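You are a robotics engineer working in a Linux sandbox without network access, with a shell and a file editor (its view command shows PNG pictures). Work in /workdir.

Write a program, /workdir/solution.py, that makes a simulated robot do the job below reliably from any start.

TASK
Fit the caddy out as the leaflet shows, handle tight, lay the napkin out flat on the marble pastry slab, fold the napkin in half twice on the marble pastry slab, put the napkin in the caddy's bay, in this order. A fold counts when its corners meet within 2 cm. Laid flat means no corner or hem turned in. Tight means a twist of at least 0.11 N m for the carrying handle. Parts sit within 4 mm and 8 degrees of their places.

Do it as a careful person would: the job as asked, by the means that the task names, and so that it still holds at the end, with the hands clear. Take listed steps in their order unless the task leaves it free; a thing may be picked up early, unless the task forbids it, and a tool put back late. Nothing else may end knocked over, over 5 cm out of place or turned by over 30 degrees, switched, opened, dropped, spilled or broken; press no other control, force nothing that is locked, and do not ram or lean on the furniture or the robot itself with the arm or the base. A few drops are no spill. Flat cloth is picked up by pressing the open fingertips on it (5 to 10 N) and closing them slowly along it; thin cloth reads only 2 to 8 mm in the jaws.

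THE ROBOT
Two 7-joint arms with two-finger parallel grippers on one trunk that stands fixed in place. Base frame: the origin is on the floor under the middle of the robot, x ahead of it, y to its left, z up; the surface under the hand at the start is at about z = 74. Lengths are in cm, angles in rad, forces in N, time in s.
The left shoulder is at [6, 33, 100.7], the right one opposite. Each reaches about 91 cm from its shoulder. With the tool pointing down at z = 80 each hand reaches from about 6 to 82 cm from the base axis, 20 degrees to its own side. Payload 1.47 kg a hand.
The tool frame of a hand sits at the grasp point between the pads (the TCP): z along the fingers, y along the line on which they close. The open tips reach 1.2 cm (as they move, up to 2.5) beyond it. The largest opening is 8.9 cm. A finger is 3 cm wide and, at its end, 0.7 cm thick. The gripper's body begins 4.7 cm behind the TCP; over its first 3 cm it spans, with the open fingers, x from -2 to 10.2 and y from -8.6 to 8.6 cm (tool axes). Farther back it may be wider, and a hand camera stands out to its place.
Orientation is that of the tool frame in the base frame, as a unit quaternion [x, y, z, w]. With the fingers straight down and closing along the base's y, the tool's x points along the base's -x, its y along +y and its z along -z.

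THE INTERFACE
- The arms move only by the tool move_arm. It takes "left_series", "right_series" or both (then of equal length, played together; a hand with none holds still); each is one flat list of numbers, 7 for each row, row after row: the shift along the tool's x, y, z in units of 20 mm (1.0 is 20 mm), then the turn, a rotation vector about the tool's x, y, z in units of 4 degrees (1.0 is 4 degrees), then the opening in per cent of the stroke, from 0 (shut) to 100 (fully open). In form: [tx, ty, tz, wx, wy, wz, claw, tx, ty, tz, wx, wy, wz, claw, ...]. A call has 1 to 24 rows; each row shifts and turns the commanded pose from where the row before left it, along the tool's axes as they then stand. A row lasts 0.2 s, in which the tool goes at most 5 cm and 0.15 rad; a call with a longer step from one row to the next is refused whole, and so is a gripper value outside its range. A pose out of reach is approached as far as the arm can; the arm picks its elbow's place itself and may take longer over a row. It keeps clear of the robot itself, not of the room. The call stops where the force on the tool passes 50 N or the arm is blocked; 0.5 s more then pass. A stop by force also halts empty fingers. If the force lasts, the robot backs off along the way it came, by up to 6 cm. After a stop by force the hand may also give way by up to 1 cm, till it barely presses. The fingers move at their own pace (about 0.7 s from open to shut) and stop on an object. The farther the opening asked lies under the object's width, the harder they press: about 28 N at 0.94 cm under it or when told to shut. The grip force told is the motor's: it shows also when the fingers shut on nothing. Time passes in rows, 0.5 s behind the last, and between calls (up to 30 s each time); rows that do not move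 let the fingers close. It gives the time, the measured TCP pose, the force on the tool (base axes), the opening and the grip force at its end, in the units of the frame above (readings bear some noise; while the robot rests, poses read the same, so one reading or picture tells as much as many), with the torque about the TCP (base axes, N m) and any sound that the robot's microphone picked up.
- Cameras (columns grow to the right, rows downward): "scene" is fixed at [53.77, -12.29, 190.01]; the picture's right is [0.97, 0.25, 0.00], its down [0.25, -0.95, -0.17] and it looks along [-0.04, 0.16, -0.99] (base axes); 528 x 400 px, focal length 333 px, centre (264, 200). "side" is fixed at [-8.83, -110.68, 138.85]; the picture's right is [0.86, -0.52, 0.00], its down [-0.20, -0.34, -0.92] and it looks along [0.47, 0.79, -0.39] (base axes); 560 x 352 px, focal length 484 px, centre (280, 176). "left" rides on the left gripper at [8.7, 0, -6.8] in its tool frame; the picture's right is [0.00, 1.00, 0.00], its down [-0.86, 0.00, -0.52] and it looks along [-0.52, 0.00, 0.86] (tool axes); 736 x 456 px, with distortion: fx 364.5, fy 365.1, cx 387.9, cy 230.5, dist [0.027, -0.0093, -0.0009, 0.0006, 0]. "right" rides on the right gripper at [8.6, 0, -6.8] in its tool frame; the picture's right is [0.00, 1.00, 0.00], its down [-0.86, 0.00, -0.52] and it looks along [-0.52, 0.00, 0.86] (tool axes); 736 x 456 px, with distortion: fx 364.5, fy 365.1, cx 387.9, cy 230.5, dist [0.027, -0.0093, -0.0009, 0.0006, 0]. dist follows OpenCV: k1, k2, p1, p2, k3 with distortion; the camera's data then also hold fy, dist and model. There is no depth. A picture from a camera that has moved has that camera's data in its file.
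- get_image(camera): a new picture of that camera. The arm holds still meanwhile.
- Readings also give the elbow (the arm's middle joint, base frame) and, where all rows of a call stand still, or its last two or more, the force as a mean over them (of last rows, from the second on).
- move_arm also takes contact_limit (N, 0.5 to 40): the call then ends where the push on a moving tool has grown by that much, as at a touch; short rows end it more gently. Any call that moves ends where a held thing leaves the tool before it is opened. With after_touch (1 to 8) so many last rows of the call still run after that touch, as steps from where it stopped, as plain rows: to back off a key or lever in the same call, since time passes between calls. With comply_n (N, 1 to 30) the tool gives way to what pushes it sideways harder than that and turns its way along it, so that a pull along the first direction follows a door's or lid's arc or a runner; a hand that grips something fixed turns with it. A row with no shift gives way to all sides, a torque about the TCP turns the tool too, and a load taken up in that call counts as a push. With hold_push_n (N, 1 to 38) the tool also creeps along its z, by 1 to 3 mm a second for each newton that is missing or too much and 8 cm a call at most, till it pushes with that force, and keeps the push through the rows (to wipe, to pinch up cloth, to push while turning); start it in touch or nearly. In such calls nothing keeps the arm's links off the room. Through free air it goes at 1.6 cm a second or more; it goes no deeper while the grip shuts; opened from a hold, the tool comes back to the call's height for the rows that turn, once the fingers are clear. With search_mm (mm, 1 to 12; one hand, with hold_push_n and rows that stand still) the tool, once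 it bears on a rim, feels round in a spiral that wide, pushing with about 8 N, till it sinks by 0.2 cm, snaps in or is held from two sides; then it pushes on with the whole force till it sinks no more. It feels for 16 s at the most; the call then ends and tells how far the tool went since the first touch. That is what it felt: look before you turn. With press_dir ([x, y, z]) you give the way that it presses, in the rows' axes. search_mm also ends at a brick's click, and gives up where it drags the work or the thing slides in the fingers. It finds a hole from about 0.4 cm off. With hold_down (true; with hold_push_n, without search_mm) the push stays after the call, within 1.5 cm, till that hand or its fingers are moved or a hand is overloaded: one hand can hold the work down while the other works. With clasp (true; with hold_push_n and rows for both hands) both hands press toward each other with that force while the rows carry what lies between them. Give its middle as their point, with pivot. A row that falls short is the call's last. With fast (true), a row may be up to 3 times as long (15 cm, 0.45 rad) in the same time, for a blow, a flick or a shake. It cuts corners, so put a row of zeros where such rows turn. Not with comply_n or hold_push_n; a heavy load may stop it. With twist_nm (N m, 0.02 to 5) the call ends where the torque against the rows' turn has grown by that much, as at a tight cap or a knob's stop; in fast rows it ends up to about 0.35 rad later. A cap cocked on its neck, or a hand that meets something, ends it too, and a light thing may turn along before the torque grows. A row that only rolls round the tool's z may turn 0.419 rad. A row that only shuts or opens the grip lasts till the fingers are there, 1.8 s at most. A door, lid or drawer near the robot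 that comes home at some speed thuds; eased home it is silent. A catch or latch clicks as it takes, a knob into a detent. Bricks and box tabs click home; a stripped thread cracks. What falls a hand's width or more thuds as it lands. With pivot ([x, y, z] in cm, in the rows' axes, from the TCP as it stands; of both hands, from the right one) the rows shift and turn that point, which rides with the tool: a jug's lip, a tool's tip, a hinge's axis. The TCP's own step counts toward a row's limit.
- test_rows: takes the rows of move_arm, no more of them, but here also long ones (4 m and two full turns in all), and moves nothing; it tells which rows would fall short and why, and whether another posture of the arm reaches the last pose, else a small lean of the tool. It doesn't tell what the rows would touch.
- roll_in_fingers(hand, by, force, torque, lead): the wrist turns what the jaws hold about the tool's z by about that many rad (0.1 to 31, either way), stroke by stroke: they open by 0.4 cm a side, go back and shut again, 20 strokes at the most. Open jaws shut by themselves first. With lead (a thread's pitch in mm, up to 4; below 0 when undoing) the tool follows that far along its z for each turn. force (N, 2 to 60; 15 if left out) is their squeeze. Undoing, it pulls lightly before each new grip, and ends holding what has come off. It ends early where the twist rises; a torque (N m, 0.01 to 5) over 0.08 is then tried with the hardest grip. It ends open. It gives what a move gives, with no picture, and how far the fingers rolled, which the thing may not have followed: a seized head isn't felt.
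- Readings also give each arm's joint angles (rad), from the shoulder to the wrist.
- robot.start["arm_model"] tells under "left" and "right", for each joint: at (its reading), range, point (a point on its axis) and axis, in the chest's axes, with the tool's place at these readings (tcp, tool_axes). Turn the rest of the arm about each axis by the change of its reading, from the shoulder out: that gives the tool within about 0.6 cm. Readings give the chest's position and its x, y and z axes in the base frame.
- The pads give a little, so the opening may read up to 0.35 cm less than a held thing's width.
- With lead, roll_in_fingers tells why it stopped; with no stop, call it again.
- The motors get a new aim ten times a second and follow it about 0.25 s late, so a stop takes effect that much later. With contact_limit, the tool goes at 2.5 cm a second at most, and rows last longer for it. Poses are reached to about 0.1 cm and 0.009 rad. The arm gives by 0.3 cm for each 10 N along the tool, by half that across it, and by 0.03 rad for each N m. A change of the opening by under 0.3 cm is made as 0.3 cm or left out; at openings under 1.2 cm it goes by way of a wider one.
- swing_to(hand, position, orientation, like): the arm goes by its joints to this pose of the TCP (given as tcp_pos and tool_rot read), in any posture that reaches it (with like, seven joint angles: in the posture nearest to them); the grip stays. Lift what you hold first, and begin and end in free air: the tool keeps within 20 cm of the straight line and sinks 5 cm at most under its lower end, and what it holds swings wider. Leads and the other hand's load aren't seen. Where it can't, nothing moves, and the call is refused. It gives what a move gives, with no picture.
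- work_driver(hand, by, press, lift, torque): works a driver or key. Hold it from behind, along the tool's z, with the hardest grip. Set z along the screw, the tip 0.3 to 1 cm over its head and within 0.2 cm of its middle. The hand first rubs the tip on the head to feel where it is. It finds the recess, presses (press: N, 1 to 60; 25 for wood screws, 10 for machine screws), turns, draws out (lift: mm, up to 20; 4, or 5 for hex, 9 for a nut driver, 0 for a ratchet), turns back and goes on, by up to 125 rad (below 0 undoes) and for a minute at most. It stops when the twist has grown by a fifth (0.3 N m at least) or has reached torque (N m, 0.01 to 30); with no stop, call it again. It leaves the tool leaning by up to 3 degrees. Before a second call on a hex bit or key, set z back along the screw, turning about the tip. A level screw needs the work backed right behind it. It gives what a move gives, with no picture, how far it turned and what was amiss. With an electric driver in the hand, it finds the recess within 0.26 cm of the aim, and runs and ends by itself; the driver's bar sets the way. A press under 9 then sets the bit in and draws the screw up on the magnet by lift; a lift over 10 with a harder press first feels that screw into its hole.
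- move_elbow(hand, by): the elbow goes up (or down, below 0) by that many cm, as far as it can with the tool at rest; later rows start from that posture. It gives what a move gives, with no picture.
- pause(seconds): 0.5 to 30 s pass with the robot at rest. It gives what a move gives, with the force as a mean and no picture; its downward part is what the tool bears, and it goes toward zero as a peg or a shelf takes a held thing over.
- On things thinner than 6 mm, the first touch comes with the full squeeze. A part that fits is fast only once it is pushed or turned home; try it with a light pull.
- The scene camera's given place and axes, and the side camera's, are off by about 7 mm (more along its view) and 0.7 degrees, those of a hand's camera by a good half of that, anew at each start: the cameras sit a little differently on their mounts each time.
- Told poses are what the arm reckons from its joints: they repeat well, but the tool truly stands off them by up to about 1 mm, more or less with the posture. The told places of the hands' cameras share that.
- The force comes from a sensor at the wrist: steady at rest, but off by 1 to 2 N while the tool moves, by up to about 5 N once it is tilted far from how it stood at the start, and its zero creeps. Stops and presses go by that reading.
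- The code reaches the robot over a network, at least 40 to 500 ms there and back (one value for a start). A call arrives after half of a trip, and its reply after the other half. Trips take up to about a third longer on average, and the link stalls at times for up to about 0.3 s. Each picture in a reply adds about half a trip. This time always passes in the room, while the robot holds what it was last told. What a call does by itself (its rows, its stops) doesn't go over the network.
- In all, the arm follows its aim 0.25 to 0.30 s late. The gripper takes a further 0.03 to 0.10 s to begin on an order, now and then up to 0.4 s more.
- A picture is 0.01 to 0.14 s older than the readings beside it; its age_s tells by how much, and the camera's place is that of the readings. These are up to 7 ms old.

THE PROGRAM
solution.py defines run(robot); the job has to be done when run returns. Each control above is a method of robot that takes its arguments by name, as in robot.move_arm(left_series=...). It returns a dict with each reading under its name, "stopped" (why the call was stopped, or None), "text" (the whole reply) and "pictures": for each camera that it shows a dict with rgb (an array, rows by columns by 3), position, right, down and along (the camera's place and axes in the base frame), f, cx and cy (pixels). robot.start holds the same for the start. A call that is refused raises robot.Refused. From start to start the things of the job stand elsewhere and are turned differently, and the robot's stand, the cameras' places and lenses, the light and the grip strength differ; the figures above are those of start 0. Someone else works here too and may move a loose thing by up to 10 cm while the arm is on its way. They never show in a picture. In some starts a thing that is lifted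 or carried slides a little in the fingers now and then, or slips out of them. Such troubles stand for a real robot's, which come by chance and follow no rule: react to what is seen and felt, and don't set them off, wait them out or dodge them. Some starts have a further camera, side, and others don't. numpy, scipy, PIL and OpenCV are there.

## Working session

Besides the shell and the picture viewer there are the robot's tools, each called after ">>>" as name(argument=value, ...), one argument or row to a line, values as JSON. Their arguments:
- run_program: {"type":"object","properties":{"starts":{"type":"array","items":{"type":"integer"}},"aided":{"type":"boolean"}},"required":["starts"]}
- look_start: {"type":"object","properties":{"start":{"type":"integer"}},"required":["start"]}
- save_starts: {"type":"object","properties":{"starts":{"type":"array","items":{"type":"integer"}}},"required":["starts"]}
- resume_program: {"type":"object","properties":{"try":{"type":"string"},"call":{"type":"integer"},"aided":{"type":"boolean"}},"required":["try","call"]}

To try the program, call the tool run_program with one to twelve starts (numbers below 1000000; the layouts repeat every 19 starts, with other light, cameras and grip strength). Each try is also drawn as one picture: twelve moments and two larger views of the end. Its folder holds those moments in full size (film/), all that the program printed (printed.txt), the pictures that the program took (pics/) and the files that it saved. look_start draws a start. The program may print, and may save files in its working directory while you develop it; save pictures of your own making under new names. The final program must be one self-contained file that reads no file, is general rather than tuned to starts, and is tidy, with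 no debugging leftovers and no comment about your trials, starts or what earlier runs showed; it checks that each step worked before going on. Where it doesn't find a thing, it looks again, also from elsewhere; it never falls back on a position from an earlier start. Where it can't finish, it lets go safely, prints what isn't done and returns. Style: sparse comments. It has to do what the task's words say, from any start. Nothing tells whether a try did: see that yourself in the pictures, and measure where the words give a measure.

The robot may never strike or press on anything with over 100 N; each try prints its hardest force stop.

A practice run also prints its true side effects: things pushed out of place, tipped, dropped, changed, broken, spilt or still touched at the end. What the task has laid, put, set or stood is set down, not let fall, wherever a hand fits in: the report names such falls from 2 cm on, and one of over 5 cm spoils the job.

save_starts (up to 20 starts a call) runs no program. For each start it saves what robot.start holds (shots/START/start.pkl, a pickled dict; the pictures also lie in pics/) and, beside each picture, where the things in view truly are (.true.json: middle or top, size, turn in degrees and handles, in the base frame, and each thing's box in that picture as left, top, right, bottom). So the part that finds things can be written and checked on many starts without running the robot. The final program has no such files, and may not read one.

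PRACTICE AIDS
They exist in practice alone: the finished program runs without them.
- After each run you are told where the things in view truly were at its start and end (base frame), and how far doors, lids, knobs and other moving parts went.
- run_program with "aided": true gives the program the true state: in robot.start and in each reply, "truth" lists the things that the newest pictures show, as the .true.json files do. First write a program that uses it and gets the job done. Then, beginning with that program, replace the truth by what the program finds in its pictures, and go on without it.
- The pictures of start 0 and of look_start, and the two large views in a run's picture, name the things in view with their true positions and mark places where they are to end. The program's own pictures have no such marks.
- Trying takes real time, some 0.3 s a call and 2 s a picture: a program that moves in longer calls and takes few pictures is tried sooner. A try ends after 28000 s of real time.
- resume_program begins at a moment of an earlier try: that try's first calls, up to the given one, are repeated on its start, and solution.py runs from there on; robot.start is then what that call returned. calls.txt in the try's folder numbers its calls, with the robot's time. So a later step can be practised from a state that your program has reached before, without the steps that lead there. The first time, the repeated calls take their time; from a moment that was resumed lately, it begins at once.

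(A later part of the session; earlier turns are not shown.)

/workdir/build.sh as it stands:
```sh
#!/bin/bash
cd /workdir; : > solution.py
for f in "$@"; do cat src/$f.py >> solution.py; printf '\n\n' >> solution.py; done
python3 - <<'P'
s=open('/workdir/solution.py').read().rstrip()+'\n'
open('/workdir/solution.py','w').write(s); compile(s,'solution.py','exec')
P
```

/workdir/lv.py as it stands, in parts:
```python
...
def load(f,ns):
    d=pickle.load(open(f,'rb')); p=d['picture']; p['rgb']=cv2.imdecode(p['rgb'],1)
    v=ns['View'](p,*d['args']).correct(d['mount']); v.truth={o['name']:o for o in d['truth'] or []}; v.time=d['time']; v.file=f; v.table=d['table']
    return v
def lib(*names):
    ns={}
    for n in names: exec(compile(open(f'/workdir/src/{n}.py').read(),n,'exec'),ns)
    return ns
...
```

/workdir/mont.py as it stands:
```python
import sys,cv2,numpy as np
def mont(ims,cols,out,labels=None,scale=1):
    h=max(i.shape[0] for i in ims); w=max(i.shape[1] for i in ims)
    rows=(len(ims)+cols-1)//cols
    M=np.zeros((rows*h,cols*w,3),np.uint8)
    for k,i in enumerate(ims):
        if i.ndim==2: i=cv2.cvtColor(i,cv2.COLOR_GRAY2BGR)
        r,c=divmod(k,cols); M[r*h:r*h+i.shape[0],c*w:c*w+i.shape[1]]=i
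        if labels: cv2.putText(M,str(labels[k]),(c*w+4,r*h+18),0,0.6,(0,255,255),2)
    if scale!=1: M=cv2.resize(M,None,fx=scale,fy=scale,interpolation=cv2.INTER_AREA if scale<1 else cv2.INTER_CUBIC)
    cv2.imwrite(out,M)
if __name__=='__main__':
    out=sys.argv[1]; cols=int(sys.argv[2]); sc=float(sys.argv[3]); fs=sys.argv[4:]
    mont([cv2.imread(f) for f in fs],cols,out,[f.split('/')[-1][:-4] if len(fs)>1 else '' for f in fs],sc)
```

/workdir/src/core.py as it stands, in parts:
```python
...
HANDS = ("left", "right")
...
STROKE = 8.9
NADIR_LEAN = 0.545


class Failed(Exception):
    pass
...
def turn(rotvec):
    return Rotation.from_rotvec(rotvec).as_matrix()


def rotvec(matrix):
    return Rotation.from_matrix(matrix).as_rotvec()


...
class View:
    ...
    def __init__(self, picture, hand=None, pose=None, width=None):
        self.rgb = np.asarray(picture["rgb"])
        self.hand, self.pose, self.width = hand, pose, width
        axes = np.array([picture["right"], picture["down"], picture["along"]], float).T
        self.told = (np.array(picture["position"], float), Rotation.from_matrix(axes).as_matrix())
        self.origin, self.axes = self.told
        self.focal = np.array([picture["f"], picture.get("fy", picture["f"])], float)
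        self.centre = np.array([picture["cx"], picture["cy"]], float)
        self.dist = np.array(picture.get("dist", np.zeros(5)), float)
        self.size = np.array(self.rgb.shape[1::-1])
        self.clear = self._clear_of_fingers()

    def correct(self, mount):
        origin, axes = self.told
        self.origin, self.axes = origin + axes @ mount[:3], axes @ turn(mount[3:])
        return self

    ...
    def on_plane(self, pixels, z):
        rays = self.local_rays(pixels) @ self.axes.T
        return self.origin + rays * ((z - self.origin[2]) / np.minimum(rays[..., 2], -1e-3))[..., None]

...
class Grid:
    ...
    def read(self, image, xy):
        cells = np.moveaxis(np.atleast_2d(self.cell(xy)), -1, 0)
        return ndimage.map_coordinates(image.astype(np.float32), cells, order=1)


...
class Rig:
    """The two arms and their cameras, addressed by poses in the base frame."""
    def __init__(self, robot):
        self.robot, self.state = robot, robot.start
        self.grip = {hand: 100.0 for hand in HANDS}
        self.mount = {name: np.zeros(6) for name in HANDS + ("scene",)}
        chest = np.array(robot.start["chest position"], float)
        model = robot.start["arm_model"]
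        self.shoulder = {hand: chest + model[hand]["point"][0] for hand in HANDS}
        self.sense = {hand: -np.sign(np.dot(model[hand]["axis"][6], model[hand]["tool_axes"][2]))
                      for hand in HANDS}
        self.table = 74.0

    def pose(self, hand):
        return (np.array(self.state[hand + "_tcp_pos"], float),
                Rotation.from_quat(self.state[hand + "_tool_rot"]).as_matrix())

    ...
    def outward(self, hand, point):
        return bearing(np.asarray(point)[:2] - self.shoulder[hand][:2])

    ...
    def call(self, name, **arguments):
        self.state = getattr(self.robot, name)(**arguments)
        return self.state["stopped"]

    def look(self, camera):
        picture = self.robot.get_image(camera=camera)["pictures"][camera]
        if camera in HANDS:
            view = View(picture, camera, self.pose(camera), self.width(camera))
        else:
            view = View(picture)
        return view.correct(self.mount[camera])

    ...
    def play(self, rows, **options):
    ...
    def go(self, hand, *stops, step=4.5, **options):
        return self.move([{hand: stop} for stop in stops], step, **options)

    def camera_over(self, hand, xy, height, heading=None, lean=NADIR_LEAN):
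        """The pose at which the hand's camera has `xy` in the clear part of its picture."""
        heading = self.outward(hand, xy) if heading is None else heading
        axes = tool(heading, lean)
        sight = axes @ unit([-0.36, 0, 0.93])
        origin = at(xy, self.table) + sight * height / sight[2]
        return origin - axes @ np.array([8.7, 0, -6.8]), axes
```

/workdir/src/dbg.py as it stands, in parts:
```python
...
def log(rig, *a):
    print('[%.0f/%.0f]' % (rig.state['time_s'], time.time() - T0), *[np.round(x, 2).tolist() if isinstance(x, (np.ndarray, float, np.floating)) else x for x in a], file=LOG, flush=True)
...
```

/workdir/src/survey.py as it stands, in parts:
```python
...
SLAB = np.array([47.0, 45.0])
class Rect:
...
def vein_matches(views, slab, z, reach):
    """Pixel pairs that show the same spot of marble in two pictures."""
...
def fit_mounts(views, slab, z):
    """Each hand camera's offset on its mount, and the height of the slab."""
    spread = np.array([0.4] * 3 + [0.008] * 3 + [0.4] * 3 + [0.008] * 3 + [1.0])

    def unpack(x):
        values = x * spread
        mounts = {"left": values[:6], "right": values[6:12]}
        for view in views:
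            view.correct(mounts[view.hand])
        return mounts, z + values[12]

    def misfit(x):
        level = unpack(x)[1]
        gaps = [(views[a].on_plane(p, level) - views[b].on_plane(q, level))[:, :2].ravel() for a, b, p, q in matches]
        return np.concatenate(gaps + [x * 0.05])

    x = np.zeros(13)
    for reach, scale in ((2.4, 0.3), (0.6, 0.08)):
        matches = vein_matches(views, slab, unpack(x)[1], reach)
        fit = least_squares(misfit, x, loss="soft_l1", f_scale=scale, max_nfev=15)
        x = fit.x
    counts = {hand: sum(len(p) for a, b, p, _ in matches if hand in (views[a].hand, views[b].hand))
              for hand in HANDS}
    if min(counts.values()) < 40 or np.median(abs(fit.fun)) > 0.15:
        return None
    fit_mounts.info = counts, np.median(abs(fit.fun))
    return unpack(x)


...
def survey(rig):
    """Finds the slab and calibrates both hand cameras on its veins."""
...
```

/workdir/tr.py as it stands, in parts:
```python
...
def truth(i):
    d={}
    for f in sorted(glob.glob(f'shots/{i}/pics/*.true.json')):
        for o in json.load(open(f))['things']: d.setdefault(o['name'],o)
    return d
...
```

>>> run_program(
  starts=[0,1,3,4,5,6,7,9,14,17,18,12],
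  aided=true,
)

```text
start 0: the program ran to its end; ended at 57 s after 31 calls; force stops 0; side effects: none; picture: runs/005_start0/film.png
truly, at the start (base frame, cm): table caddy middle [49.7, 17.4, 75.9], turned -173.0 degrees; salt shaker middle [47.1, 45.4, 78.3], turned 26.0 degrees; pepper shaker middle [29.7, 27.0, 78.3], turned -6.0 degrees; toothpick holder middle [54.3, 36.6, 78.1], turned -55.0 degrees; mustard pot middle [40.3, 42.1, 77.1], turned 21.0 degrees; mustard pot lid middle [48.0, 36.5, 76.3], turned -90.0 degrees; carrying handle middle [54.0, 42.7, 81.1], turned -90.0 degrees; napkin middle [59.7, -26.4, 75.8], its own corners [[60.0, -35.2, 74.1], [51.9, -27.5, 74.2], [65.6, -15.0, 74.1], [74.9, -27.7, 74.1]], 31% lying open; marble pastry slab top [49.5, -19.5, 74.0], turned 90.0 degrees; caddy's bay top [49.3, 20.3, 75.6], turned -173.0 degrees; small maple board middle [43.5, 25.5, 74.5], turned -90.0 degrees; handle block middle [54.0, 42.7, 75.8], turned -90.0 degrees
truly, at the end (base frame, cm): table caddy middle [49.7, 17.4, 75.9], turned -173.0 degrees; salt shaker middle [47.1, 45.4, 78.3], turned 26.0 degrees; pepper shaker middle [29.7, 27.0, 78.3], turned -6.0 degrees; toothpick holder middle [54.3, 36.6, 78.1], turned -55.0 degrees; mustard pot middle [40.3, 42.1, 77.1], turned 21.0 degrees; mustard pot lid middle [48.0, 36.5, 76.3], turned -90.0 degrees; carrying handle middle [54.0, 42.7, 81.1], turned -90.0 degrees; napkin middle [59.7, -26.4, 75.8], its own corners [[60.0, -35.2, 74.1], [51.9, -27.5, 74.2], [65.6, -15.0, 74.1], [74.9, -27.7, 74.1]], 31% lying open; marble pastry slab top [49.5, -19.5, 74.0], turned 90.0 degrees; caddy's bay top [49.3, 20.3, 75.6], turned -173.0 degrees; handle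 block middle [54.0, 42.7, 75.8], turned -90.0 degrees; small maple board middle [43.5, 25.5, 74.5], turned -90.0 degrees; caddy leaflet middle [80.1, 14.1, 87.3], turned -89.0 degrees

start 1: the program ran to its end; ended at 56 s after 31 calls; force stops 0; side effects: none; picture: runs/005_start1/film.png
truly, at the start (base frame, cm): table caddy middle [45.3, 9.7, 75.9], turned 100.0 degrees; salt shaker middle [32.1, 31.8, 78.3], turned -94.0 degrees; pepper shaker middle [45.2, 40.8, 78.3], turned -84.0 degrees; toothpick holder middle [46.7, 32.3, 78.1], turned -175.0 degrees; mustard pot middle [39.0, 41.3, 77.1], turned 57.0 degrees; mustard pot lid middle [52.0, 31.1, 76.3], turned -105.0 degrees; carrying handle middle [54.0, 37.1, 81.1], turned -94.0 degrees; napkin middle [63.1, -35.7, 76.1], its own corners [[63.4, -43.3, 74.1], [55.5, -37.3, 74.1], [71.4, -27.0, 74.1], [77.2, -37.8, 74.1]], 26% lying open; marble pastry slab top [49.5, -24.5, 74.0], turned 90.0 degrees; caddy's bay top [48.1, 10.2, 75.6], turned 100.0 degrees; small maple board middle [42.4, 20.6, 74.5], turned -94.0 degrees; handle block middle [54.0, 37.1, 75.8], turned -94.0 degrees; caddy leaflet middle [78.8, 20.1, 87.3], turned -83.0 degrees
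truly, at the end (base frame, cm): table caddy middle [45.3, 9.7, 75.9], turned 100.0 degrees; salt shaker middle [32.1, 31.8, 78.3], turned -94.0 degrees; pepper shaker middle [45.2, 40.8, 78.3], turned -84.0 degrees; toothpick holder middle [46.7, 32.3, 78.1], turned -175.0 degrees; mustard pot middle [39.0, 41.3, 77.1], turned 57.0 degrees; mustard pot lid middle [52.0, 31.1, 76.3], turned -105.0 degrees; carrying handle middle [54.0, 37.1, 81.1], turned -94.0 degrees; napkin middle [63.1, -35.7, 76.1], its own corners [[63.4, -43.3, 74.1], [55.5, -37.3, 74.1], [71.4, -27.0, 74.1], [77.2, -37.8, 74.1]], 26% lying open; marble pastry slab top [49.5, -24.5, 74.0], turned 90.0 degrees; caddy's bay top [48.1, 10.2, 75.6], turned 100.0 degrees; handle block middle [54.0, 37.1, 75.8], turned -94.0 degrees; small maple board middle [42.4, 20.6, 74.5], turned -94.0 degrees; caddy leaflet middle [78.8, 20.1, 87.3], turned -83.0 degrees

start 3: the program ran to its end; ended at 59 s after 31 calls; force stops 0; side effects: none; picture: runs/005_start3/film.png
truly, at the start (base frame, cm): table caddy middle [44.6, 7.5, 75.9], turned -173.0 degrees; salt shaker middle [35.9, 26.7, 78.3], turned -89.0 degrees; pepper shaker middle [37.4, 34.9, 78.3], turned -154.0 degrees; toothpick holder middle [43.4, 26.8, 78.1], turned -89.0 degrees; mustard pot middle [46.6, 35.6, 77.1], turned -142.0 degrees; mustard pot lid middle [51.4, 27.4, 76.3], turned -89.0 degrees; carrying handle middle [57.3, 33.7, 81.1], turned -89.0 degrees; napkin middle [66.4, -34.7, 75.9], its own corners [[65.9, -43.1, 74.1], [58.6, -34.5, 74.2], [72.8, -24.7, 74.1], [80.9, -35.9, 74.1]], 26% lying open; marble pastry slab top [54.5, -29.5, 74.0], turned 90.0 degrees; caddy's bay top [44.2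, 10.4, 75.6], turned -173.0 degrees; small maple board middle [47.1, 16.4, 74.5], turned -89.0 degrees; handle block middle [57.3, 33.7, 75.8], turned -89.0 degrees
truly, at the end (base frame, cm): table caddy middle [44.6, 7.5, 75.9], turned -173.0 degrees; salt shaker middle [35.9, 26.7, 78.3], turned -89.0 degrees; pepper shaker middle [37.4, 34.9, 78.3], turned -154.0 degrees; toothpick holder middle [43.4, 26.8, 78.1], turned -89.0 degrees; mustard pot middle [46.6, 35.6, 77.1], turned -142.0 degrees; mustard pot lid middle [51.4, 27.4, 76.3], turned -89.0 degrees; carrying handle middle [57.3, 33.7, 81.1], turned -89.0 degrees; napkin middle [66.4, -34.7, 75.9], its own corners [[65.9, -43.1, 74.1], [58.6, -34.5, 74.2], [72.8, -24.7, 74.1], [80.9, -35.9, 74.1]], 26% lying open; marble pastry slab top [54.5, -29.5, 74.0], turned 90.0 degrees; caddy's bay top [44.2, 10.4, 75.6], turned -173.0 degrees; handle block middle [57.3, 33.7, 75.8], turned -89.0 degrees; small maple board middle [47.1, 16.4, 74.5], turned -89.0 degrees; caddy leaflet middle [83.5, 3.3, 87.3], turned -93.0 degrees

start 4: the program ran to its end; ended at 60 s after 31 calls; force stops 0; side effects: none; picture: runs/005_start4/film.png
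truly, at the start (base frame, cm): table caddy middle [51.3, 6.5, 75.9], turned 1.0 degrees; salt shaker middle [36.4, 23.4, 78.3], turned 92.0 degrees; pepper shaker middle [34.2, 33.6, 78.3], turned 35.0 degrees; toothpick holder middle [48.7, 25.4, 78.1], turned 178.0 degrees; mustard pot middle [46.4, 34.9, 77.1], turned -83.0 degrees; mustard pot lid middle [59.8, 28.1, 76.3], turned 64.0 degrees; carrying handle middle [58.9, 36.2, 81.1], turned -83.0 degrees; napkin middle [68.9, -39.2, 75.9], its own corners [[66.8, -46.8, 74.1], [61.5, -36.4, 74.1], [77.5, -31.9, 74.1], [82.6, -45.1, 74.1]], 27% lying open; marble pastry slab top [54.5, -29.5, 74.0], turned 90.0 degrees; caddy's bay top [51.4, 3.6, 75.6], turned 1.0 degrees; small maple board middle [50.6, 17.8, 74.5], turned -83.0 degrees
truly, at the end (base frame, cm): table caddy middle [51.3, 6.5, 75.9], turned 1.0 degrees; salt shaker middle [36.4, 23.4, 78.3], turned 92.0 degrees; pepper shaker middle [34.2, 33.6, 78.3], turned 35.0 degrees; toothpick holder middle [48.7, 25.4, 78.1], turned 178.0 degrees; mustard pot middle [46.4, 34.9, 77.1], turned -83.0 degrees; mustard pot lid middle [59.8, 28.1, 76.3], turned 64.0 degrees; carrying handle middle [58.9, 36.2, 81.1], turned -83.0 degrees; napkin middle [68.9, -39.2, 75.9], its own corners [[66.8, -46.8, 74.1], [61.5, -36.4, 74.1], [77.5, -31.9, 74.1], [82.6, -45.1, 74.1]], 27% lying open; marble pastry slab top [54.5, -29.5, 74.0], turned 90.0 degrees; caddy's bay top [51.4, 3.6, 75.6], turned 1.0 degrees; handle block middle [58.9, 36.2, 75.8], turned -83.0 degrees; small maple board middle [50.6, 17.8, 74.5], turned -83.0 degrees; caddy leaflet middle [80.9, 13.2, 87.3], turned -88.0 degrees

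start 5: the program ran to its end; ended at 56 s after 30 calls; force stops 0; side effects: none; picture: runs/005_start5/film.png
truly, at the start (base frame, cm): table caddy middle [55.6, 19.9, 75.9], turned -91.0 degrees; salt shaker middle [42.5, 36.0, 78.3], turned -90.0 degrees; pepper shaker middle [45.7, 41.5, 78.3], turned 80.0 degrees; toothpick holder middle [50.0, 36.0, 78.1], turned -90.0 degrees; mustard pot middle [57.2, 44.9, 77.1], turned -38.0 degrees; mustard pot lid middle [58.0, 36.5, 76.3], turned -90.0 degrees; carrying handle middle [64.0, 42.7, 81.1], turned -90.0 degrees; napkin middle [74.3, -15.8, 75.9], its own corners [[73.8, -24.8, 74.1], [66.3, -15.8, 74.1], [81.8, -6.1, 74.1], [89.2, -18.3, 74.1]], 30% lying open; marble pastry slab top [59.5, -19.5, 74.0], turned 90.0 degrees; caddy's bay top [52.7, 19.9, 75.6], turned -91.0 degrees; small maple board middle [53.5, 25.5, 74.5], turned -90.0 degrees
truly, at the end (base frame, cm): table caddy middle [55.6, 19.9, 75.9], turned -91.0 degrees; salt shaker middle [42.5, 36.0, 78.3], turned -90.0 degrees; pepper shaker middle [45.7, 41.5, 78.3], turned 80.0 degrees; toothpick holder middle [50.0, 36.0, 78.1], turned -90.0 degrees; mustard pot middle [57.2, 44.9, 77.1], turned -38.0 degrees; mustard pot lid middle [58.0, 36.5, 76.3], turned -90.0 degrees; carrying handle middle [64.0, 42.7, 81.1], turned -90.0 degrees; napkin middle [74.3, -15.8, 75.9], its own corners [[73.8, -24.8, 74.1], [66.3, -15.8, 74.1], [81.8, -6.1, 74.1], [89.2, -18.3, 74.1]], 30% lying open; marble pastry slab top [59.5, -19.5, 74.0], turned 90.0 degrees; caddy's bay top [52.7, 19.9, 75.6], turned -91.0 degrees; handle block middle [64.0, 42.7, 75.8], turned -90.0 degrees; small maple board middle [53.5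, 25.5, 74.5], turned -90.0 degrees; caddy leaflet middle [89.8, 21.5, 87.3], turned -83.0 degrees

start 6: the program ran to its end; ended at 65 s after 31 calls; force stops 0; side effects: none; picture: runs/005_start6/film.png
truly, at the start (base frame, cm): table caddy middle [39.5, 20.5, 75.9], turned -86.0 degrees; salt shaker middle [25.7, 38.1, 78.3], turned 51.0 degrees; pepper shaker middle [26.6, 52.4, 75.7], turned -176.0 degrees; toothpick holder middle [34.7, 38.2, 78.1], turned -86.0 degrees; mustard pot middle [38.2, 46.3, 77.1], turned -132.0 degrees; mustard pot lid middle [49.2, 38.1, 76.3], turned 11.0 degrees; carrying handle middle [48.2, 45.9, 81.1], turned -86.0 degrees; napkin middle [59.1, -28.3, 75.9], its own corners [[54.6, -34.2, 74.1], [52.8, -23.2, 74.2], [69.7, -22.3, 74.1], [70.1, -37.4, 74.1]], 26% lying open; marble pastry slab top [44.5, -19.5, 74.0], turned 90.0 degrees; caddy's bay top [36.6, 20.3, 75.6], turned -86.0 degrees; small maple board middle [39.0, 28.0, 74.5], turned -86.0 degrees; handle block middle [48.2, 45.9, 75.8], turned -86.0 degrees; caddy leaflet middle [70.1, 19.2, 87.3], turned -93.0 degrees
truly, at the end (base frame, cm): table caddy middle [39.5, 20.5, 75.9], turned -86.0 degrees; salt shaker middle [25.7, 38.1, 78.3], turned 51.0 degrees; pepper shaker middle [26.6, 52.4, 75.7], turned -176.0 degrees; toothpick holder middle [34.7, 38.2, 78.1], turned -86.0 degrees; mustard pot middle [38.2, 46.3, 77.1], turned -132.0 degrees; mustard pot lid middle [49.2, 38.1, 76.3], turned 11.0 degrees; carrying handle middle [48.2, 45.9, 81.1], turned -86.0 degrees; napkin middle [59.1, -28.3, 75.9], its own corners [[54.6, -34.2, 74.1], [52.8, -23.2, 74.2], [69.7, -22.3, 74.1], [70.1, -37.4, 74.1]], 26%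 lying open; marble pastry slab top [44.5, -19.5, 74.0], turned 90.0 degrees; caddy's bay top [36.6, 20.3, 75.6], turned -86.0 degrees; handle block middle [48.2, 45.9, 75.8], turned -86.0 degrees; small maple board middle [39.0, 28.0, 74.5], turned -86.0 degrees; caddy leaflet middle [70.1, 19.2, 87.3], turned -93.0 degrees

start 7: the program ran to its end; ended at 71 s after 31 calls; force stops 0; side effects: none; picture: runs/005_start7/film.png
truly, at the start (base frame, cm): table caddy middle [47.2, 14.4, 75.9], turned -84.0 degrees; salt shaker middle [34.3, 31.0, 78.3], turned -84.0 degrees; pepper shaker middle [30.7, 39.8, 78.3], turned -6.0 degrees; toothpick holder middle [41.7, 31.9, 78.1], turned -84.0 degrees; mustard pot middle [39.7, 43.3, 76.8], turned -59.0 degrees; mustard pot lid middle [47.3, 32.2, 76.3], turned 81.0 degrees; carrying handle middle [54.9, 40.1, 81.1], turned -84.0 degrees; napkin middle [62.0, -26.4, 75.8], its own corners [[63.5, -34.1, 74.1], [54.9, -27.7, 74.2], [68.2, -15.8, 74.1], [76.1, -28.1, 74.1]], 28% lying open; marble pastry slab top [49.5, -24.5, 74.0], turned 90.0 degrees; caddy's bay top [44.4, 14.1, 75.6], turned -84.0 degrees; small maple board middle [46.4, 21.8, 74.5], turned -84.0 degrees; handle block middle [54.9, 40.1, 75.8], turned -84.0 degrees; caddy leaflet middle [78.4, 22.2, 87.3], turned -91.0 degrees
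truly, at the end (base frame, cm): table caddy middle [47.2, 14.4, 75.9], turned -84.0 degrees; salt shaker middle [34.3, 31.0, 78.3], turned -84.0 degrees; pepper shaker middle [30.7, 39.8, 78.3], turned -6.0 degrees; toothpick holder middle [41.7, 31.9, 78.1], turned -84.0 degrees; mustard pot middle [39.7, 43.3, 76.8], turned -59.0 degrees; mustard pot lid middle [47.3, 32.2, 76.3], turned 81.0 degrees; carrying handle middle [54.9, 40.1, 81.1], turned -84.0 degrees; napkin middle [62.0, -26.4, 75.8], its own corners [[63.5, -34.1, 74.1], [54.9, -27.7, 74.2], [68.2, -15.8, 74.1], [76.1, -28.1, 74.1]], 28% lying open; marble pastry slab top [49.5, -24.5, 74.0], turned 90.0 degrees; caddy's bay top [44.4, 14.1, 75.6], turned -84.0 degrees; handle block middle [54.9, 40.1, 75.8], turned -84.0 degrees; small maple board middle [46.4, 21.8, 74.5], turned -84.0 degrees; caddy leaflet middle [78.4, 22.2, 87.3], turned -91.0 degrees

start 9: the program ran to its end; ended at 58 s after 31 calls; force stops 0; side effects: none; picture: runs/005_start9/film.png
truly, at the start (base frame, cm): table caddy middle [35.1, 9.3, 75.9], turned 0.0 degrees; salt shaker middle [25.7, 36.2, 78.3], turned -76.0 degrees; pepper shaker middle [42.1, 40.8, 78.3], turned 6.0 degrees; toothpick holder middle [34.5, 30.5, 78.1], turned 94.0 degrees; mustard pot middle [35.6, 40.7, 77.1], turned -106.0 degrees; mustard pot lid middle [45.7, 31.7, 76.3], turned 170.0 degrees; carrying handle middle [47.3, 38.5, 81.1], turned -92.0 degrees; napkin middle [63.8, -27.5, 76.0], its own corners [[59.7, -34.3, 74.1], [55.5, -25.1, 74.1], [72.1, -19.6, 74.1], [77.9, -32.3, 74.1]], 27% lying open; marble pastry slab top [44.5, -24.5, 74.0], turned 90.0 degrees; caddy's bay top [35.2, 6.4,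 75.6], turned 0.0 degrees; small maple board middle [36.3, 21.6, 74.5], turned -92.0 degrees; caddy leaflet middle [69.4, 9.3, 87.3], turned -88.0 degrees; handle block middle [47.3, 38.5, 75.8], turned -92.0 degrees
truly, at the end (base frame, cm): table caddy middle [35.1, 9.3, 75.9], turned 0.0 degrees; salt shaker middle [25.7, 36.2, 78.3], turned -76.0 degrees; pepper shaker middle [42.1, 40.8, 78.3], turned 6.0 degrees; toothpick holder middle [34.5, 30.5, 78.1], turned 94.0 degrees; mustard pot middle [35.6, 40.7, 77.1], turned -106.0 degrees; mustard pot lid middle [45.7, 31.7, 76.3], turned 170.0 degrees; carrying handle middle [47.3, 38.5, 81.1], turned -92.0 degrees; napkin middle [63.8, -27.5, 76.0], its own corners [[59.7, -34.3, 74.1], [55.5, -25.1, 74.1], [72.1, -19.6, 74.1], [77.9, -32.3, 74.1]], 27% lying open; marble pastry slab top [44.5, -24.5, 74.0], turned 90.0 degrees; caddy's bay top [35.2, 6.4, 75.6], turned 0.0 degrees; handle block middle [47.3, 38.5, 75.8], turned -92.0 degrees; small maple board middle [36.3, 21.6, 74.5], turned -92.0 degrees; caddy leaflet middle [69.4, 9.3, 87.3], turned -88.0 degrees

start 14: the program ran to its end; ended at 58 s after 30 calls; force stops 0; side effects: none; picture: runs/005_start14/film.png
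truly, at the start (base frame, cm): table caddy middle [38.6, 19.2, 75.9], turned 13.0 degrees; salt shaker middle [38.2, 49.7, 78.3], turned 101.0 degrees; pepper shaker middle [24.3, 47.6, 78.3], turned 57.0 degrees; toothpick holder middle [50.0, 40.3, 78.1], turned 29.0 degrees; mustard pot middle [31.2, 48.4, 77.1], turned -142.0 degrees; mustard pot lid middle [43.0, 41.5, 76.3], turned -90.0 degrees; carrying handle middle [49.0, 47.7, 81.1], turned -90.0 degrees; napkin middle [55.6, -21.2, 76.0], its own corners [[53.0, -27.9, 74.1], [48.3, -19.3, 74.1], [66.1, -17.5, 74.1], [64.4, -31.9, 74.1]], 28% lying open; marble pastry slab top [44.5, -14.5, 74.0], turned 90.0 degrees; caddy's bay top [39.3, 16.4, 75.6], turned 13.0 degrees; small maple board middle [38.5, 30.5, 74.5], turned -90.0 degrees; caddy leaflet middle [67.1, 25.3, 87.3], turned -92.0 degrees; handle block middle [49.0, 47.7, 75.8], turned -90.0 degrees
truly, at the end (base frame, cm): table caddy middle [38.6, 19.2, 75.9], turned 13.0 degrees; salt shaker middle [38.2, 49.7, 78.3], turned 101.0 degrees; pepper shaker middle [24.3, 47.6, 78.3], turned 57.0 degrees; toothpick holder middle [50.0, 40.3, 78.1], turned 29.0 degrees; mustard pot middle [31.2, 48.4, 77.1], turned -142.0 degrees; mustard pot lid middle [43.0, 41.5, 76.3], turned -90.0 degrees; carrying handle middle [49.0, 47.7, 81.1], turned -90.0 degrees; napkin middle [55.6, -21.2, 76.0], its own corners [[53.0, -27.9, 74.1], [48.3, -19.3, 74.1], [66.1, -17.5, 74.1], [64.4, -31.9, 74.1]], 28% lying open; marble pastry slab top [44.5, -14.5, 74.0], turned 90.0 degrees; caddy's bay top [39.3, 16.4, 75.6], turned 13.0 degrees; handle block middle [49.0, 47.7, 75.8], turned -90.0 degrees; small maple board middle [38.5, 30.5, 74.5],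 turned -90.0 degrees; caddy leaflet middle [67.1, 25.3, 87.3], turned -92.0 degrees

start 17: the program ran to its end; ended at 65 s after 30 calls; force stops 0; side effects: none; picture: runs/005_start17/film.png
truly, at the start (base frame, cm): table caddy middle [39.2, 23.1, 75.9], turned -87.0 degrees; salt shaker middle [25.7, 41.8, 78.3], turned 148.0 degrees; pepper shaker middle [26.8, 47.5, 78.3], turned -87.0 degrees; toothpick holder middle [48.7, 41.2, 78.1], turned -33.0 degrees; mustard pot middle [41.5, 50.8, 77.1], turned 110.0 degrees; mustard pot lid middle [34.0, 41.1, 76.3], turned 124.0 degrees; carrying handle middle [48.3, 48.4, 81.1], turned -87.0 degrees; napkin middle [59.1, -23.6, 75.9], its own corners [[55.8, -31.0, 74.1], [51.7, -20.7, 74.2], [68.5, -17.6, 74.1], [69.9, -32.3, 74.1]], 28% lying open; marble pastry slab top [44.5, -14.5, 74.0], turned 90.0 degrees; caddy's bay top [36.3, 23.0, 75.6], turned -87.0 degrees
truly, at the end (base frame, cm): table caddy middle [39.2, 23.1, 75.9], turned -87.0 degrees; salt shaker middle [25.7, 41.8, 78.3], turned 148.0 degrees; pepper shaker middle [26.8, 47.5, 78.3], turned -87.0 degrees; toothpick holder middle [48.7, 41.2, 78.1], turned -33.0 degrees; mustard pot middle [41.5, 50.8, 77.1], turned 110.0 degrees; mustard pot lid middle [34.0, 41.1, 76.3], turned 124.0 degrees; carrying handle middle [48.3, 48.4, 81.1], turned -87.0 degrees; napkin middle [59.1, -23.6, 75.9], its own corners [[55.8, -31.0, 74.1], [51.7, -20.7, 74.2], [68.5, -17.6, 74.1], [69.9, -32.3, 74.1]], 28% lying open; marble pastry slab top [44.5, -14.5, 74.0], turned 90.0 degrees; caddy's bay top [36.3, 23.0, 75.6], turned -87.0 degrees; handle block middle [48.3, 48.4, 75.8], turned -87.0 degrees; small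 maple board middle [38.8, 30.6, 74.5], turned -87.0 degrees; caddy leaflet middle [74.1, 31.0, 87.3], turned -104.0 degrees

start 18: the program ran to its end; ended at 60 s after 31 calls; force stops 0; side effects: none; picture: runs/005_start18/film.png
truly, at the start (base frame, cm): table caddy middle [48.5, 18.0, 75.9], turned -90.0 degrees; salt shaker middle [41.3, 44.9, 78.3], turned 54.0 degrees; pepper shaker middle [34.3, 43.6, 78.3], turned -177.0 degrees; toothpick holder middle [45.9, 34.3, 78.1], turned -95.0 degrees; mustard pot middle [64.5, 35.9, 76.8], turned 47.0 degrees; mustard pot lid middle [53.0, 36.5, 76.3], turned -90.0 degrees; carrying handle middle [59.0, 42.7, 81.1], turned -90.0 degrees; napkin middle [64.2, -25.9, 75.9], its own corners [[65.8, -33.7, 74.1], [56.8, -27.8, 74.1], [69.7, -15.8, 74.1], [78.8, -27.0, 74.1]], 29% lying open; marble pastry slab top [54.5, -19.5, 74.0], turned 90.0 degrees; caddy's bay top [45.6, 18.0, 75.6], turned -90.0 degrees; small maple board middle [48.5, 25.5, 74.5], turned -90.0 degrees; handle block middle [59.0, 42.7, 75.8], turned -90.0 degrees
truly, at the end (base frame, cm): table caddy middle [48.5, 18.0, 75.9], turned -90.0 degrees; salt shaker middle [41.3, 44.9, 78.3], turned 54.0 degrees; pepper shaker middle [34.3, 43.6, 78.3], turned -177.0 degrees; toothpick holder middle [45.9, 34.3, 78.1], turned -95.0 degrees; mustard pot middle [64.5, 35.9, 76.8], turned 47.0 degrees; mustard pot lid middle [53.0, 36.5, 76.3], turned -90.0 degrees; carrying handle middle [59.0, 42.7, 81.1], turned -90.0 degrees; napkin middle [64.2, -25.9, 75.9], its own corners [[65.8, -33.7, 74.1], [56.8, -27.8, 74.1], [69.7, -15.8, 74.1], [78.8, -27.0, 74.1]], 29% lying open; marble pastry slab top [54.5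, -19.5, 74.0], turned 90.0 degrees; caddy's bay top [45.6, 18.0, 75.6], turned -90.0 degrees; handle block middle [59.0, 42.7, 75.8], turned -90.0 degrees; small maple board middle [48.5, 25.5, 74.5], turned -90.0 degrees; caddy leaflet middle [84.9, 26.5, 87.3], turned -105.0 degrees

start 12: the program ran to its end; ended at 57 s after 31 calls; force stops 0; side effects: none; picture: runs/005_start12/film.png
truly, at the start (base frame, cm): table caddy middle [40.6, 22.9, 75.9], turned -80.0 degrees; salt shaker middle [41.0, 47.6, 78.3], turned 129.0 degrees; pepper shaker middle [24.9, 47.6, 78.3], turned -71.0 degrees; toothpick holder middle [35.7, 40.3, 78.1], turned 139.0 degrees; mustard pot middle [34.4, 47.2, 77.1], turned -80.0 degrees; mustard pot lid middle [41.9, 41.8, 76.3], turned -80.0 degrees; carrying handle middle [46.8, 49.0, 81.1], turned -80.0 degrees; napkin middle [61.8, -22.1, 75.9], its own corners [[59.6, -30.0, 74.1], [53.8, -21.3, 74.1], [71.2, -15.5, 74.1], [76.1, -23.8, 74.1]], 26% lying open; marble pastry slab top [44.5, -14.5, 74.0], turned 90.0 degrees; caddy's bay top [37.8, 22.4, 75.6], turned -80.0 degrees; small maple board middle [39.3, 30.2, 74.5], turned -80.0 degrees; handle block middle [46.8, 49.0, 75.8], turned -80.0 degrees; caddy leaflet middle [74.6, 29.6, 87.3], turned -76.0 degrees
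truly, at the end (base frame, cm): table caddy middle [40.6, 22.9, 75.9], turned -80.0 degrees; salt shaker middle [41.0, 47.6, 78.3], turned 129.0 degrees; pepper shaker middle [24.9, 47.6, 78.3], turned -71.0 degrees; toothpick holder middle [35.7, 40.3, 78.1], turned 139.0 degrees; mustard pot middle [34.4, 47.2, 77.1], turned -80.0 degrees; mustard pot lid middle [41.9, 41.8, 76.3], turned -80.0 degrees; carrying handle middle [46.8, 49.0, 81.1], turned -80.0 degrees; napkin middle [61.8, -22.1, 75.9], its own corners [[59.6, -30.0, 74.1], [53.8, -21.3, 74.1], [71.2, -15.5, 74.1], [76.1, -23.8, 74.1]], 26% lying open; marble pastry slab top [44.5, -14.5, 74.0], turned 90.0 degrees; caddy's bay top [37.8, 22.4, 75.6], turned -80.0 degrees; handle block middle [46.8, 49.0, 75.8], turned -80.0 degrees; small maple board middle [39.3, 30.2, 74.5], turned -80.0 degrees; caddy leaflet middle [74.6, 29.6, 87.3], turned -76.0 degrees
```

```bash
cd /workdir; tail -n 20 runs/005_*/log.txt | cut -c1-260
```

```text
==> runs/005_start0/log.txt <==
[33/82] [50.0, -19.5] 0.02 73.51 [-1.08, 0.0, 0.27, -0.41, 1.29, -0.26] [0.17, -0.75, 0.82, -0.69, -0.05, -0.31] ({'left': 1109, 'right': 1161}, np.float64(0.038140127803103496))
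[57/136] end

==> runs/005_start1/log.txt <==
[33/66] [49.5, -25.0] 0.02 73.63 [-0.23, -0.48, 0.21, -0.39, 1.12, -0.21] [0.16, 0.12, -0.21, -0.57, -0.26, -0.15] ({'left': 1067, 'right': 1135}, np.float64(0.03981676619700991))
[55/113] end

==> runs/005_start12/log.txt <==
[34/67] [44.5, -14.5] 0.02 73.78 [-0.07, 0.06, 0.36, 0.05, 0.32, -0.15] [-0.05, 0.15, -0.72, -0.38, -0.05, -0.08] ({'left': 1213, 'right': 1287}, np.float64(0.01840448755777402))
[56/113] end

==> runs/005_start14/log.txt <==
[34/67] [44.5, -14.5] -0.02 73.89 [-0.58, 0.19, -0.31, 0.23, 0.11, -1.14] [0.29, -0.07, -0.37, 0.34, 0.44, -0.29] ({'left': 1125, 'right': 1216}, np.float64(0.014989016939139788))
[58/117] end

==> runs/005_start17/log.txt <==
[36/68] [44.5, -14.5] 0.0 74.28 [0.3, -0.37, 0.5, -0.4, -0.53, 0.49] [0.28, 0.46, -0.75, 0.11, 0.64, 0.67] ({'left': 1121, 'right': 1230}, np.float64(0.04955358225270601))
[64/117] end

==> runs/005_start18/log.txt <==
[36/83] [54.5, -19.5] -0.02 73.73 [-0.79, -0.31, -0.45, 0.08, 0.92, -0.13] [0.25, -0.21, 0.24, -0.28, 0.22, -0.32] ({'left': 1146, 'right': 1162}, np.float64(0.038388445978348784))
[60/134] end

==> runs/005_start3/log.txt <==
[30/74]   ! left hand out of reach, approached as far as the arm can: row 12 (row 12: the arm is stretched; short by 0.6 cm and 0.035 rad)
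[35/85] [54.5, -29.0] 0.03 73.7 [-0.03, 0.61, 0.69, 0.64, 0.37, -1.49] [0.02, -1.06, -0.24, -0.82, 0.05, -1.44] ({'left': 1026, 'right': 1109}, np.float64(0.07116028480108483))
[58/138] end

==> runs/005_start4/log.txt <==
[32/76]   ! left hand out of reach, approached as far as the arm can: row 13 (row 13: the arm is stretched; short by 1.4 cm and 0.122 rad)
[37/87] [54.5, -29.5] -0.02 73.9 [-0.44, 0.53, 0.14, 0.02, 0.13, 0.17] [0.35, -0.13, 0.15, -0.24, -0.66, 0.08] ({'left': 1044, 'right': 1080}, np.float64(0.032519159952904886))
[60/141] end

==> runs/005_start5/log.txt <==
[30/56]   ! left hand out of reach, approached as far as the arm can: row 14 (row 14: the arm is stretched; short by 0.5 cm and 0.035 rad)
[33/66] [59.5, -19.5] 0.02 73.8 [-0.59, -0.04, -0.1, -0.14, 0.61, -0.89] [0.22, 0.29, 0.38, 0.53, -0.57, -0.64] ({'left': 1155, 'right': 1197}, np.float64(0.03600269243072418))
[55/112] end

==> runs/005_start6/log.txt <==
[38/87] [44.5, -19.5] 0.02 73.95 [-0.62, 0.09, -0.25, 0.64, 0.24, -0.42] [0.01, 0.48, -0.21, 0.26, -0.13, 0.23] ({'left': 1131, 'right': 1173}, np.float64(0.06141111660407361))
[64/144] end

==> runs/005_start7/log.txt <==
[36/87]   ! left hand out of reach, approached as far as the arm can: row 14 (row 14: the arm is stretched; short by 0.4 cm and 0.035 rad)
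[41/100] [49.5, -24.5] 0.02 73.68 [-0.77, -0.29, -0.58, -0.83, 1.17, -0.36] [0.64, -0.06, -0.35, -0.11, 0.07, -0.54] ({'left': 1102, 'right': 1134}, np.float64(0.05013804415492018))
[70/161] end

==> runs/005_start9/log.txt <==
[35/72] [44.0, -24.5] 0.0 74.13 [-0.03, 0.62, -0.94, -0.3, -0.34, 0.59] [-0.63, -0.17, -0.83, -0.22, 0.1, 0.4] ({'left': 1195, 'right': 1252}, np.float64(0.02134637678700102))
[58/116] end
```

```bash
cd /workdir; python3 - <<'E'
s=open('src/core.py').read()
s=s.replace('''        self.focal = np.array([picture["f"], picture.get("fy", picture["f"])], float)
        self.centre = np.array([picture["cx"], picture["cy"]], float)
        self.dist = np.array(picture.get("dist", np.zeros(5)), float)
''','''        self.lens = (np.array([picture["f"], picture.get("fy", picture["f"])], float),
                     np.array([picture["cx"], picture["cy"]], float),
                     np.array(picture.get("dist", np.zeros(5)), float))
        self.correct(np.zeros(MOUNT_SPREAD.size))
''').replace('''        self.origin, self.axes = self.told
''','').replace('''        origin, axes = self.told
        self.origin, self.axes = origin + axes @ mount[:3], axes @ turn(mount[3:])
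''','''        (origin, axes), (focal, centre, dist) = self.told, self.lens
        self.origin, self.axes = origin + axes @ mount[:3], axes @ turn(mount[3:6])
        self.focal, self.centre = focal * (1 + mount[6]), centre + mount[7:9]
        self.dist = dist + [mount[9], 0, 0, 0, 0]
''').replace("np.zeros(6) for name","np.zeros(MOUNT_SPREAD.size) for name").replace('''NADIR_LEAN = 0.545
''','''NADIR_LEAN = 0.545
# How far a camera may be from what is told: shift, turn, focal length, centre, distortion.
MOUNT_SPREAD = np.array([0.5] * 3 + [0.008] * 3 + [0.01, 3.0, 3.0, 0.01])
''')
open('src/core.py','w').write(s)
s=open('src/survey.py').read()
s=s.replace("np.array([0.4] * 3 + [0.008] * 3 + [0.4] * 3 + [0.008] * 3 + [1.0])","np.concatenate([MOUNT_SPREAD, MOUNT_SPREAD, [1.0]])").replace('mounts = {"left": values[:6], "right": values[6:12]}','mounts = dict(zip(HANDS, values[:-1].reshape(2, -1)))').replace("values[12]","values[-1]").replace("np.zeros(13)","np.zeros(spread.size)")
open('src/survey.py','w').write(s)
s=open('lv.py').read()
s=s.replace(".correct(d['mount'])",".correct(np.r_[d['mount'],np.zeros(10)][:10])")
open('lv.py','w').write(s)
E
cat > cal.py <<'E'
from lv import *
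import time
ns=lib('core','cloth_see','survey'); globals().update(ns)
np.set_printoptions(precision=2,suppress=True,linewidth=200)
out={}
for s in [0,1,3,4,5,6,7,9,12,14,17,18]:
    fs=sorted(glob.glob(f'runs/005_start{s}/view_*'))
    vs=[load(f,ns) for f in fs[:7] if 'scene' not in f]
    sl=Rect(vs[0].truth['marble pastry slab']['top'],0,SLAB); t=time.time()
    m,z=fit_mounts(vs,sl,74.0); out[s]=(m,z)
    k=np.array([1,1,1,57,57,57,100,1,1,100])
    print(s,round(z,2),m['left']*k,m['right']*k,round(fit_mounts.info[1],3),round(time.time()-t,1))
pickle.dump(out,open('cal005.pkl','wb'))
E
python3 cal.py
```

```text
0 73.55 [-1.03  0.02  0.44 -0.41  0.71 -0.59 -1.29 -3.71 -0.58 -0.15] [-0.   -0.49  1.28  0.11  0.44 -0.55 -1.89  1.28 -3.25  0.06] 0.03 2.5
1 73.72 [-0.09 -0.48 -0.28 -0.01  0.81 -0.6  -0.03 -1.34 -3.62 -0.22] [ 0.01  0.46  0.11  0.03 -0.03 -0.44 -1.96 -0.33 -1.94 -0.64] 0.039 2.6
3 73.52 [-0.34  0.39  1.09 -0.54  0.11 -1.53  2.02 -4.78  8.75  1.09] [ 0.11 -1.49 -0.81 -0.66  0.6  -1.53  5.19  4.79 -2.41  2.17] 0.044 2.6
4 74.0 [-0.27  0.64  0.19  0.61 -0.2   0.09 -2.04 -0.69 -4.59 -0.2 ] [ 0.29  0.19  0.49  0.22 -0.73  0.1  -2.88 -0.92 -1.6  -0.76] 0.02 2.4
5 73.84 [-0.57  0.04  0.11 -0.21  0.11 -0.93 -1.18 -3.21  0.59 -0.3 ] [ 0.09  0.27  0.84  0.28 -0.3  -0.63 -1.81  0.45  1.04  0.28] 0.028 2.4
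6 73.96 [-0.6   0.19  0.41  0.53 -0.35 -0.43 -2.46 -3.52  1.27  0.67] [-0.12  0.66 -0.31  0.47 -0.09  0.25 -0.55 -0.98 -0.12  0.74] 0.05 2.4
7 73.68 [-0.83 -0.29 -0.26 -0.41  0.67 -0.27 -0.87 -3.71 -3.2  -1.49] [ 0.47 -0.03  0.41  0.47  0.39 -0.37 -2.15  0.7  -3.69 -1.25] 0.037 2.4
9 74.14 [ 0.04  0.63 -0.88 -0.07 -0.32  0.58 -0.32  0.69 -1.6   0.15] [-0.68 -0.11 -1.11 -0.16 -0.12  0.42  0.44 -1.82 -0.01 -0.1 ] 0.016 2.4
12 73.77 [-0.13  0.06  0.64  0.09 -0.03 -0.14 -0.59 -2.83 -0.08  0.11] [-0.02  0.13 -0.7  -0.33 -0.06 -0.07  0.08  0.29 -0.45 -0.13] 0.012 2.4
14 73.9 [-0.57  0.2  -0.35  0.33  0.16 -1.1   0.03  0.43 -0.72  0.24] [ 0.25 -0.09 -0.46  0.36  0.38 -0.24  0.15 -0.76 -0.33 -0.01] 0.014 2.3
17 74.28 [ 0.24 -0.44 -0.19 -0.46  0.02  0.75  2.51  3.33  0.16 -0.62] [ 0.49  0.19 -1.14 -0.37  0.27  0.84  1.55 -0.2   1.    0.18] 0.03 2.3
18 73.8 [-0.72 -0.13 -0.76  0.36  0.24 -0.1  -0.76 -3.76 -1.27  0.89] [-0.03 -0.15  0.44  0.21  0.39 -0.16 -1.64 -1.47 -3.61  0.45] 0.03 2.3
```

```bash
cd /workdir; cat > cal2.py <<'E'
from lv import *
import time
ns=lib('core','cloth_see','survey'); globals().update(ns)
np.set_printoptions(precision=2,suppress=True,linewidth=200)
cal=pickle.load(open('cal005.pkl','rb'))
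for s in [0,3,6,12]:
    fs=sorted(glob.glob(f'runs/005_start{s}/view_*'))
    vs=[load(f,ns) for f in fs[:7] if 'scene' not in f]
    print(s,[pickle.load(open(f,'rb'))['picture']['age_s'] for f in fs[:7]])
    sl=Rect(vs[0].truth['marble pastry slab']['top'],0,SLAB)
    for v in vs:
        print('   ',v.hand,(v.told[0]-v.pose[0])@v.pose[1], np.degrees(rotvec(v.pose[1].T@v.told[1]@(vs[0].pose[1].T@vs[0].told[1]).T)))
        v.correct(cal[s][0][v.hand])
    M=vein_matches(vs,sl,cal[s][1],0.6)
    # free pose per view at z=74
    def f(x):
        for i,v in enumerate(vs): v.correct(np.r_[x[6*i:6*i+6],0,0,0,0])
        return np.concatenate([(vs[a].on_plane(p,74)-vs[b].on_plane(q,74))[:,:2].ravel() for a,b,p,q in M]+[x*np.tile([.02]*3+[1]*3,6)])
    r=least_squares(f,np.zeros(36),loss='soft_l1',f_scale=0.05)
    print(np.median(abs(r.fun))); print(r.x.reshape(6,6)*[1,1,1,57,57,57])
E
python3 cal2.py
```

```text
0 [0.034, 0.034, 0.026, 0.021, 0.019, 0.042, 0.039]
    right [ 8.62  0.   -6.73] [0. 0. 0.]
    right [ 8.61  0.02 -6.69] [ 0.09 -0.2   0.07]
    right [ 8.68 -0.04 -6.7 ] [ 0.07 -0.11  0.17]
    left [ 8.69  0.1  -6.79] [ 0.31 -0.04  0.04]
    left [ 8.61  0.05 -6.84] [ 0.21 -0.1   0.06]
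    left [ 8.65 -0.09 -6.78] [ 0.1  -0.21  0.01]
0.0025601936802743808
[[-8.3   0.5  35.06 -0.47 -0.01  0.19]
 [ 0.35 -5.87 19.22 -0.14  0.01  0.18]
 [-0.02 -2.43 27.78 -0.56  0.24  0.28]
 [-0.47 -5.13 19.49 -0.41  0.12 -0.11]
 [ 1.66 -4.63 25.25 -0.32  0.23 -0.07]
 [-0.14 -4.09 33.22 -0.54  0.09 -0.06]]
3 [0.098, 0.125, 0.114, 0.117, 0.109, 0.121, 0.122]
    right [ 8.62 -0.04 -6.73] [0. 0. 0.]
    right [ 8.66  0.03 -6.66] [-0.12 -0.    0.08]
    right [ 8.62 -0.   -6.63] [-0.08 -0.09 -0.04]
    left [ 8.87  0.01 -6.66] [-0.13 -0.11  0.01]
    left [ 8.67  0.09 -6.8 ] [ 0.02 -0.06  0.09]
    left [ 8.59  0.02 -6.81] [-0.02  0.07 -0.05]
0.0011417384821115206
[[-3.18 -3.36 48.94 -0.3   0.1   0.05]
 [-0.98 -9.23 25.99 -0.03 -0.11 -0.18]
 [ 1.12 -2.51 39.23  0.19  0.25  0.14]
 [ 0.54 -6.57 27.61 -0.04 -0.49 -0.31]
 [ 2.06 -5.18 35.4  -0.05 -0.24 -0.03]
 [-0.32 -6.42 44.17 -0.28 -0.22 -0.1 ]]
6 [0.022, 0.02, 0.029, 0.051, 0.022, 0.027, 0.043]
    right [ 8.65 -0.05 -6.7 ] [0. 0. 0.]
    right [ 8.68  0.11 -6.61] [-0.01  0.07  0.1 ]
    right [ 8.64 -0.1  -6.7 ] [-0.06  0.02 -0.17]
    left [ 8.77 -0.   -6.82] [ 0.02  0.1  -0.04]
    left [ 8.66  0.11 -6.84] [ 0.04 -0.01  0.12]
    left [ 8.5  -0.11 -6.83] [-0.08 -0.01  0.08]
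0.0017343904574538271
[[-11.43   2.85  45.52   0.2   -0.3    0.23]
 [  1.    -7.37  24.8    0.23  -0.16   0.25]
 [ -0.75  -3.18  35.97   0.27  -0.01   0.31]
 [ -0.68  -6.24  25.49   0.15   0.07  -0.23]
 [  1.76  -6.37  32.9    0.27  -0.14  -0.28]
 [  0.16  -6.14  43.03   0.09   0.15  -0.24]]
12 [0.03, 0.046, 0.024, 0.044, 0.034, 0.049, 0.05]
    right [ 8.65 -0.02 -6.69] [0. 0. 0.]
    right [ 8.61  0.03 -6.72] [-0.27  0.13  0.04]
    right [ 8.68 -0.05 -6.67] [-0.07  0.   -0.03]
    left [ 8.69  0.14 -6.71] [-0.09  0.08 -0.02]
    left [ 8.57  0.05 -6.85] [0.05 0.05 0.06]
    left [ 8.68 -0.12 -6.68] [ 0.06  0.05 -0.1 ]
0.0015627279777339353
[[-14.25   3.3   42.25  -0.34  -0.08   0.04]
 [  1.06  -6.71  23.01  -0.41  -0.11   0.03]
 [ -0.95  -3.16  33.15  -0.25  -0.02   0.07]
 [ -0.78  -6.1   23.72   0.05  -0.05  -0.13]
 [  2.11  -5.89  30.72   0.14  -0.06  -0.06]
 [  0.36  -5.16  40.35  -0.08  -0.    -0.09]]
```

```bash
cd /workdir; cat > src/exp3.py <<'E'
def run(robot):
    rig = Rig(robot)
    spot = np.array([45., -25]); h = 'right'
    for angle, ht in ((1.7, 31), (-1.5, 40), (0, 35)):
        goal = rig.camera_over(h, spot, ht, rig.outward(h, spot) + angle, 0.0)
        rig.go(h, goal)
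        for k in range(4):
            p, r = rig.pose(h); v = rig.look(h)
            if k == 0: v0 = v
            g = lambda v: cv2.cvtColor(v.rgb[:280], cv2.COLOR_RGB2GRAY).astype(np.float32)
            log(rig, 'tool', p - goal[0], np.degrees(rotvec(r @ goal[1].T)), 'cam', v.told[0] - goal[0] - goal[1] @ [8.6, 0, -6.8], np.degrees(rotvec(v.told[1] @ v0.told[1].T)), 'px', np.array(cv2.phaseCorrelate(g(v0), g(v))[0]))
            if k == 2: rig.play({h: [[0] * 6 + [100]]})
            else: rig.call('pause', seconds=0.5)
E
./build.sh core dbg exp3
```

```text
(no output)
```

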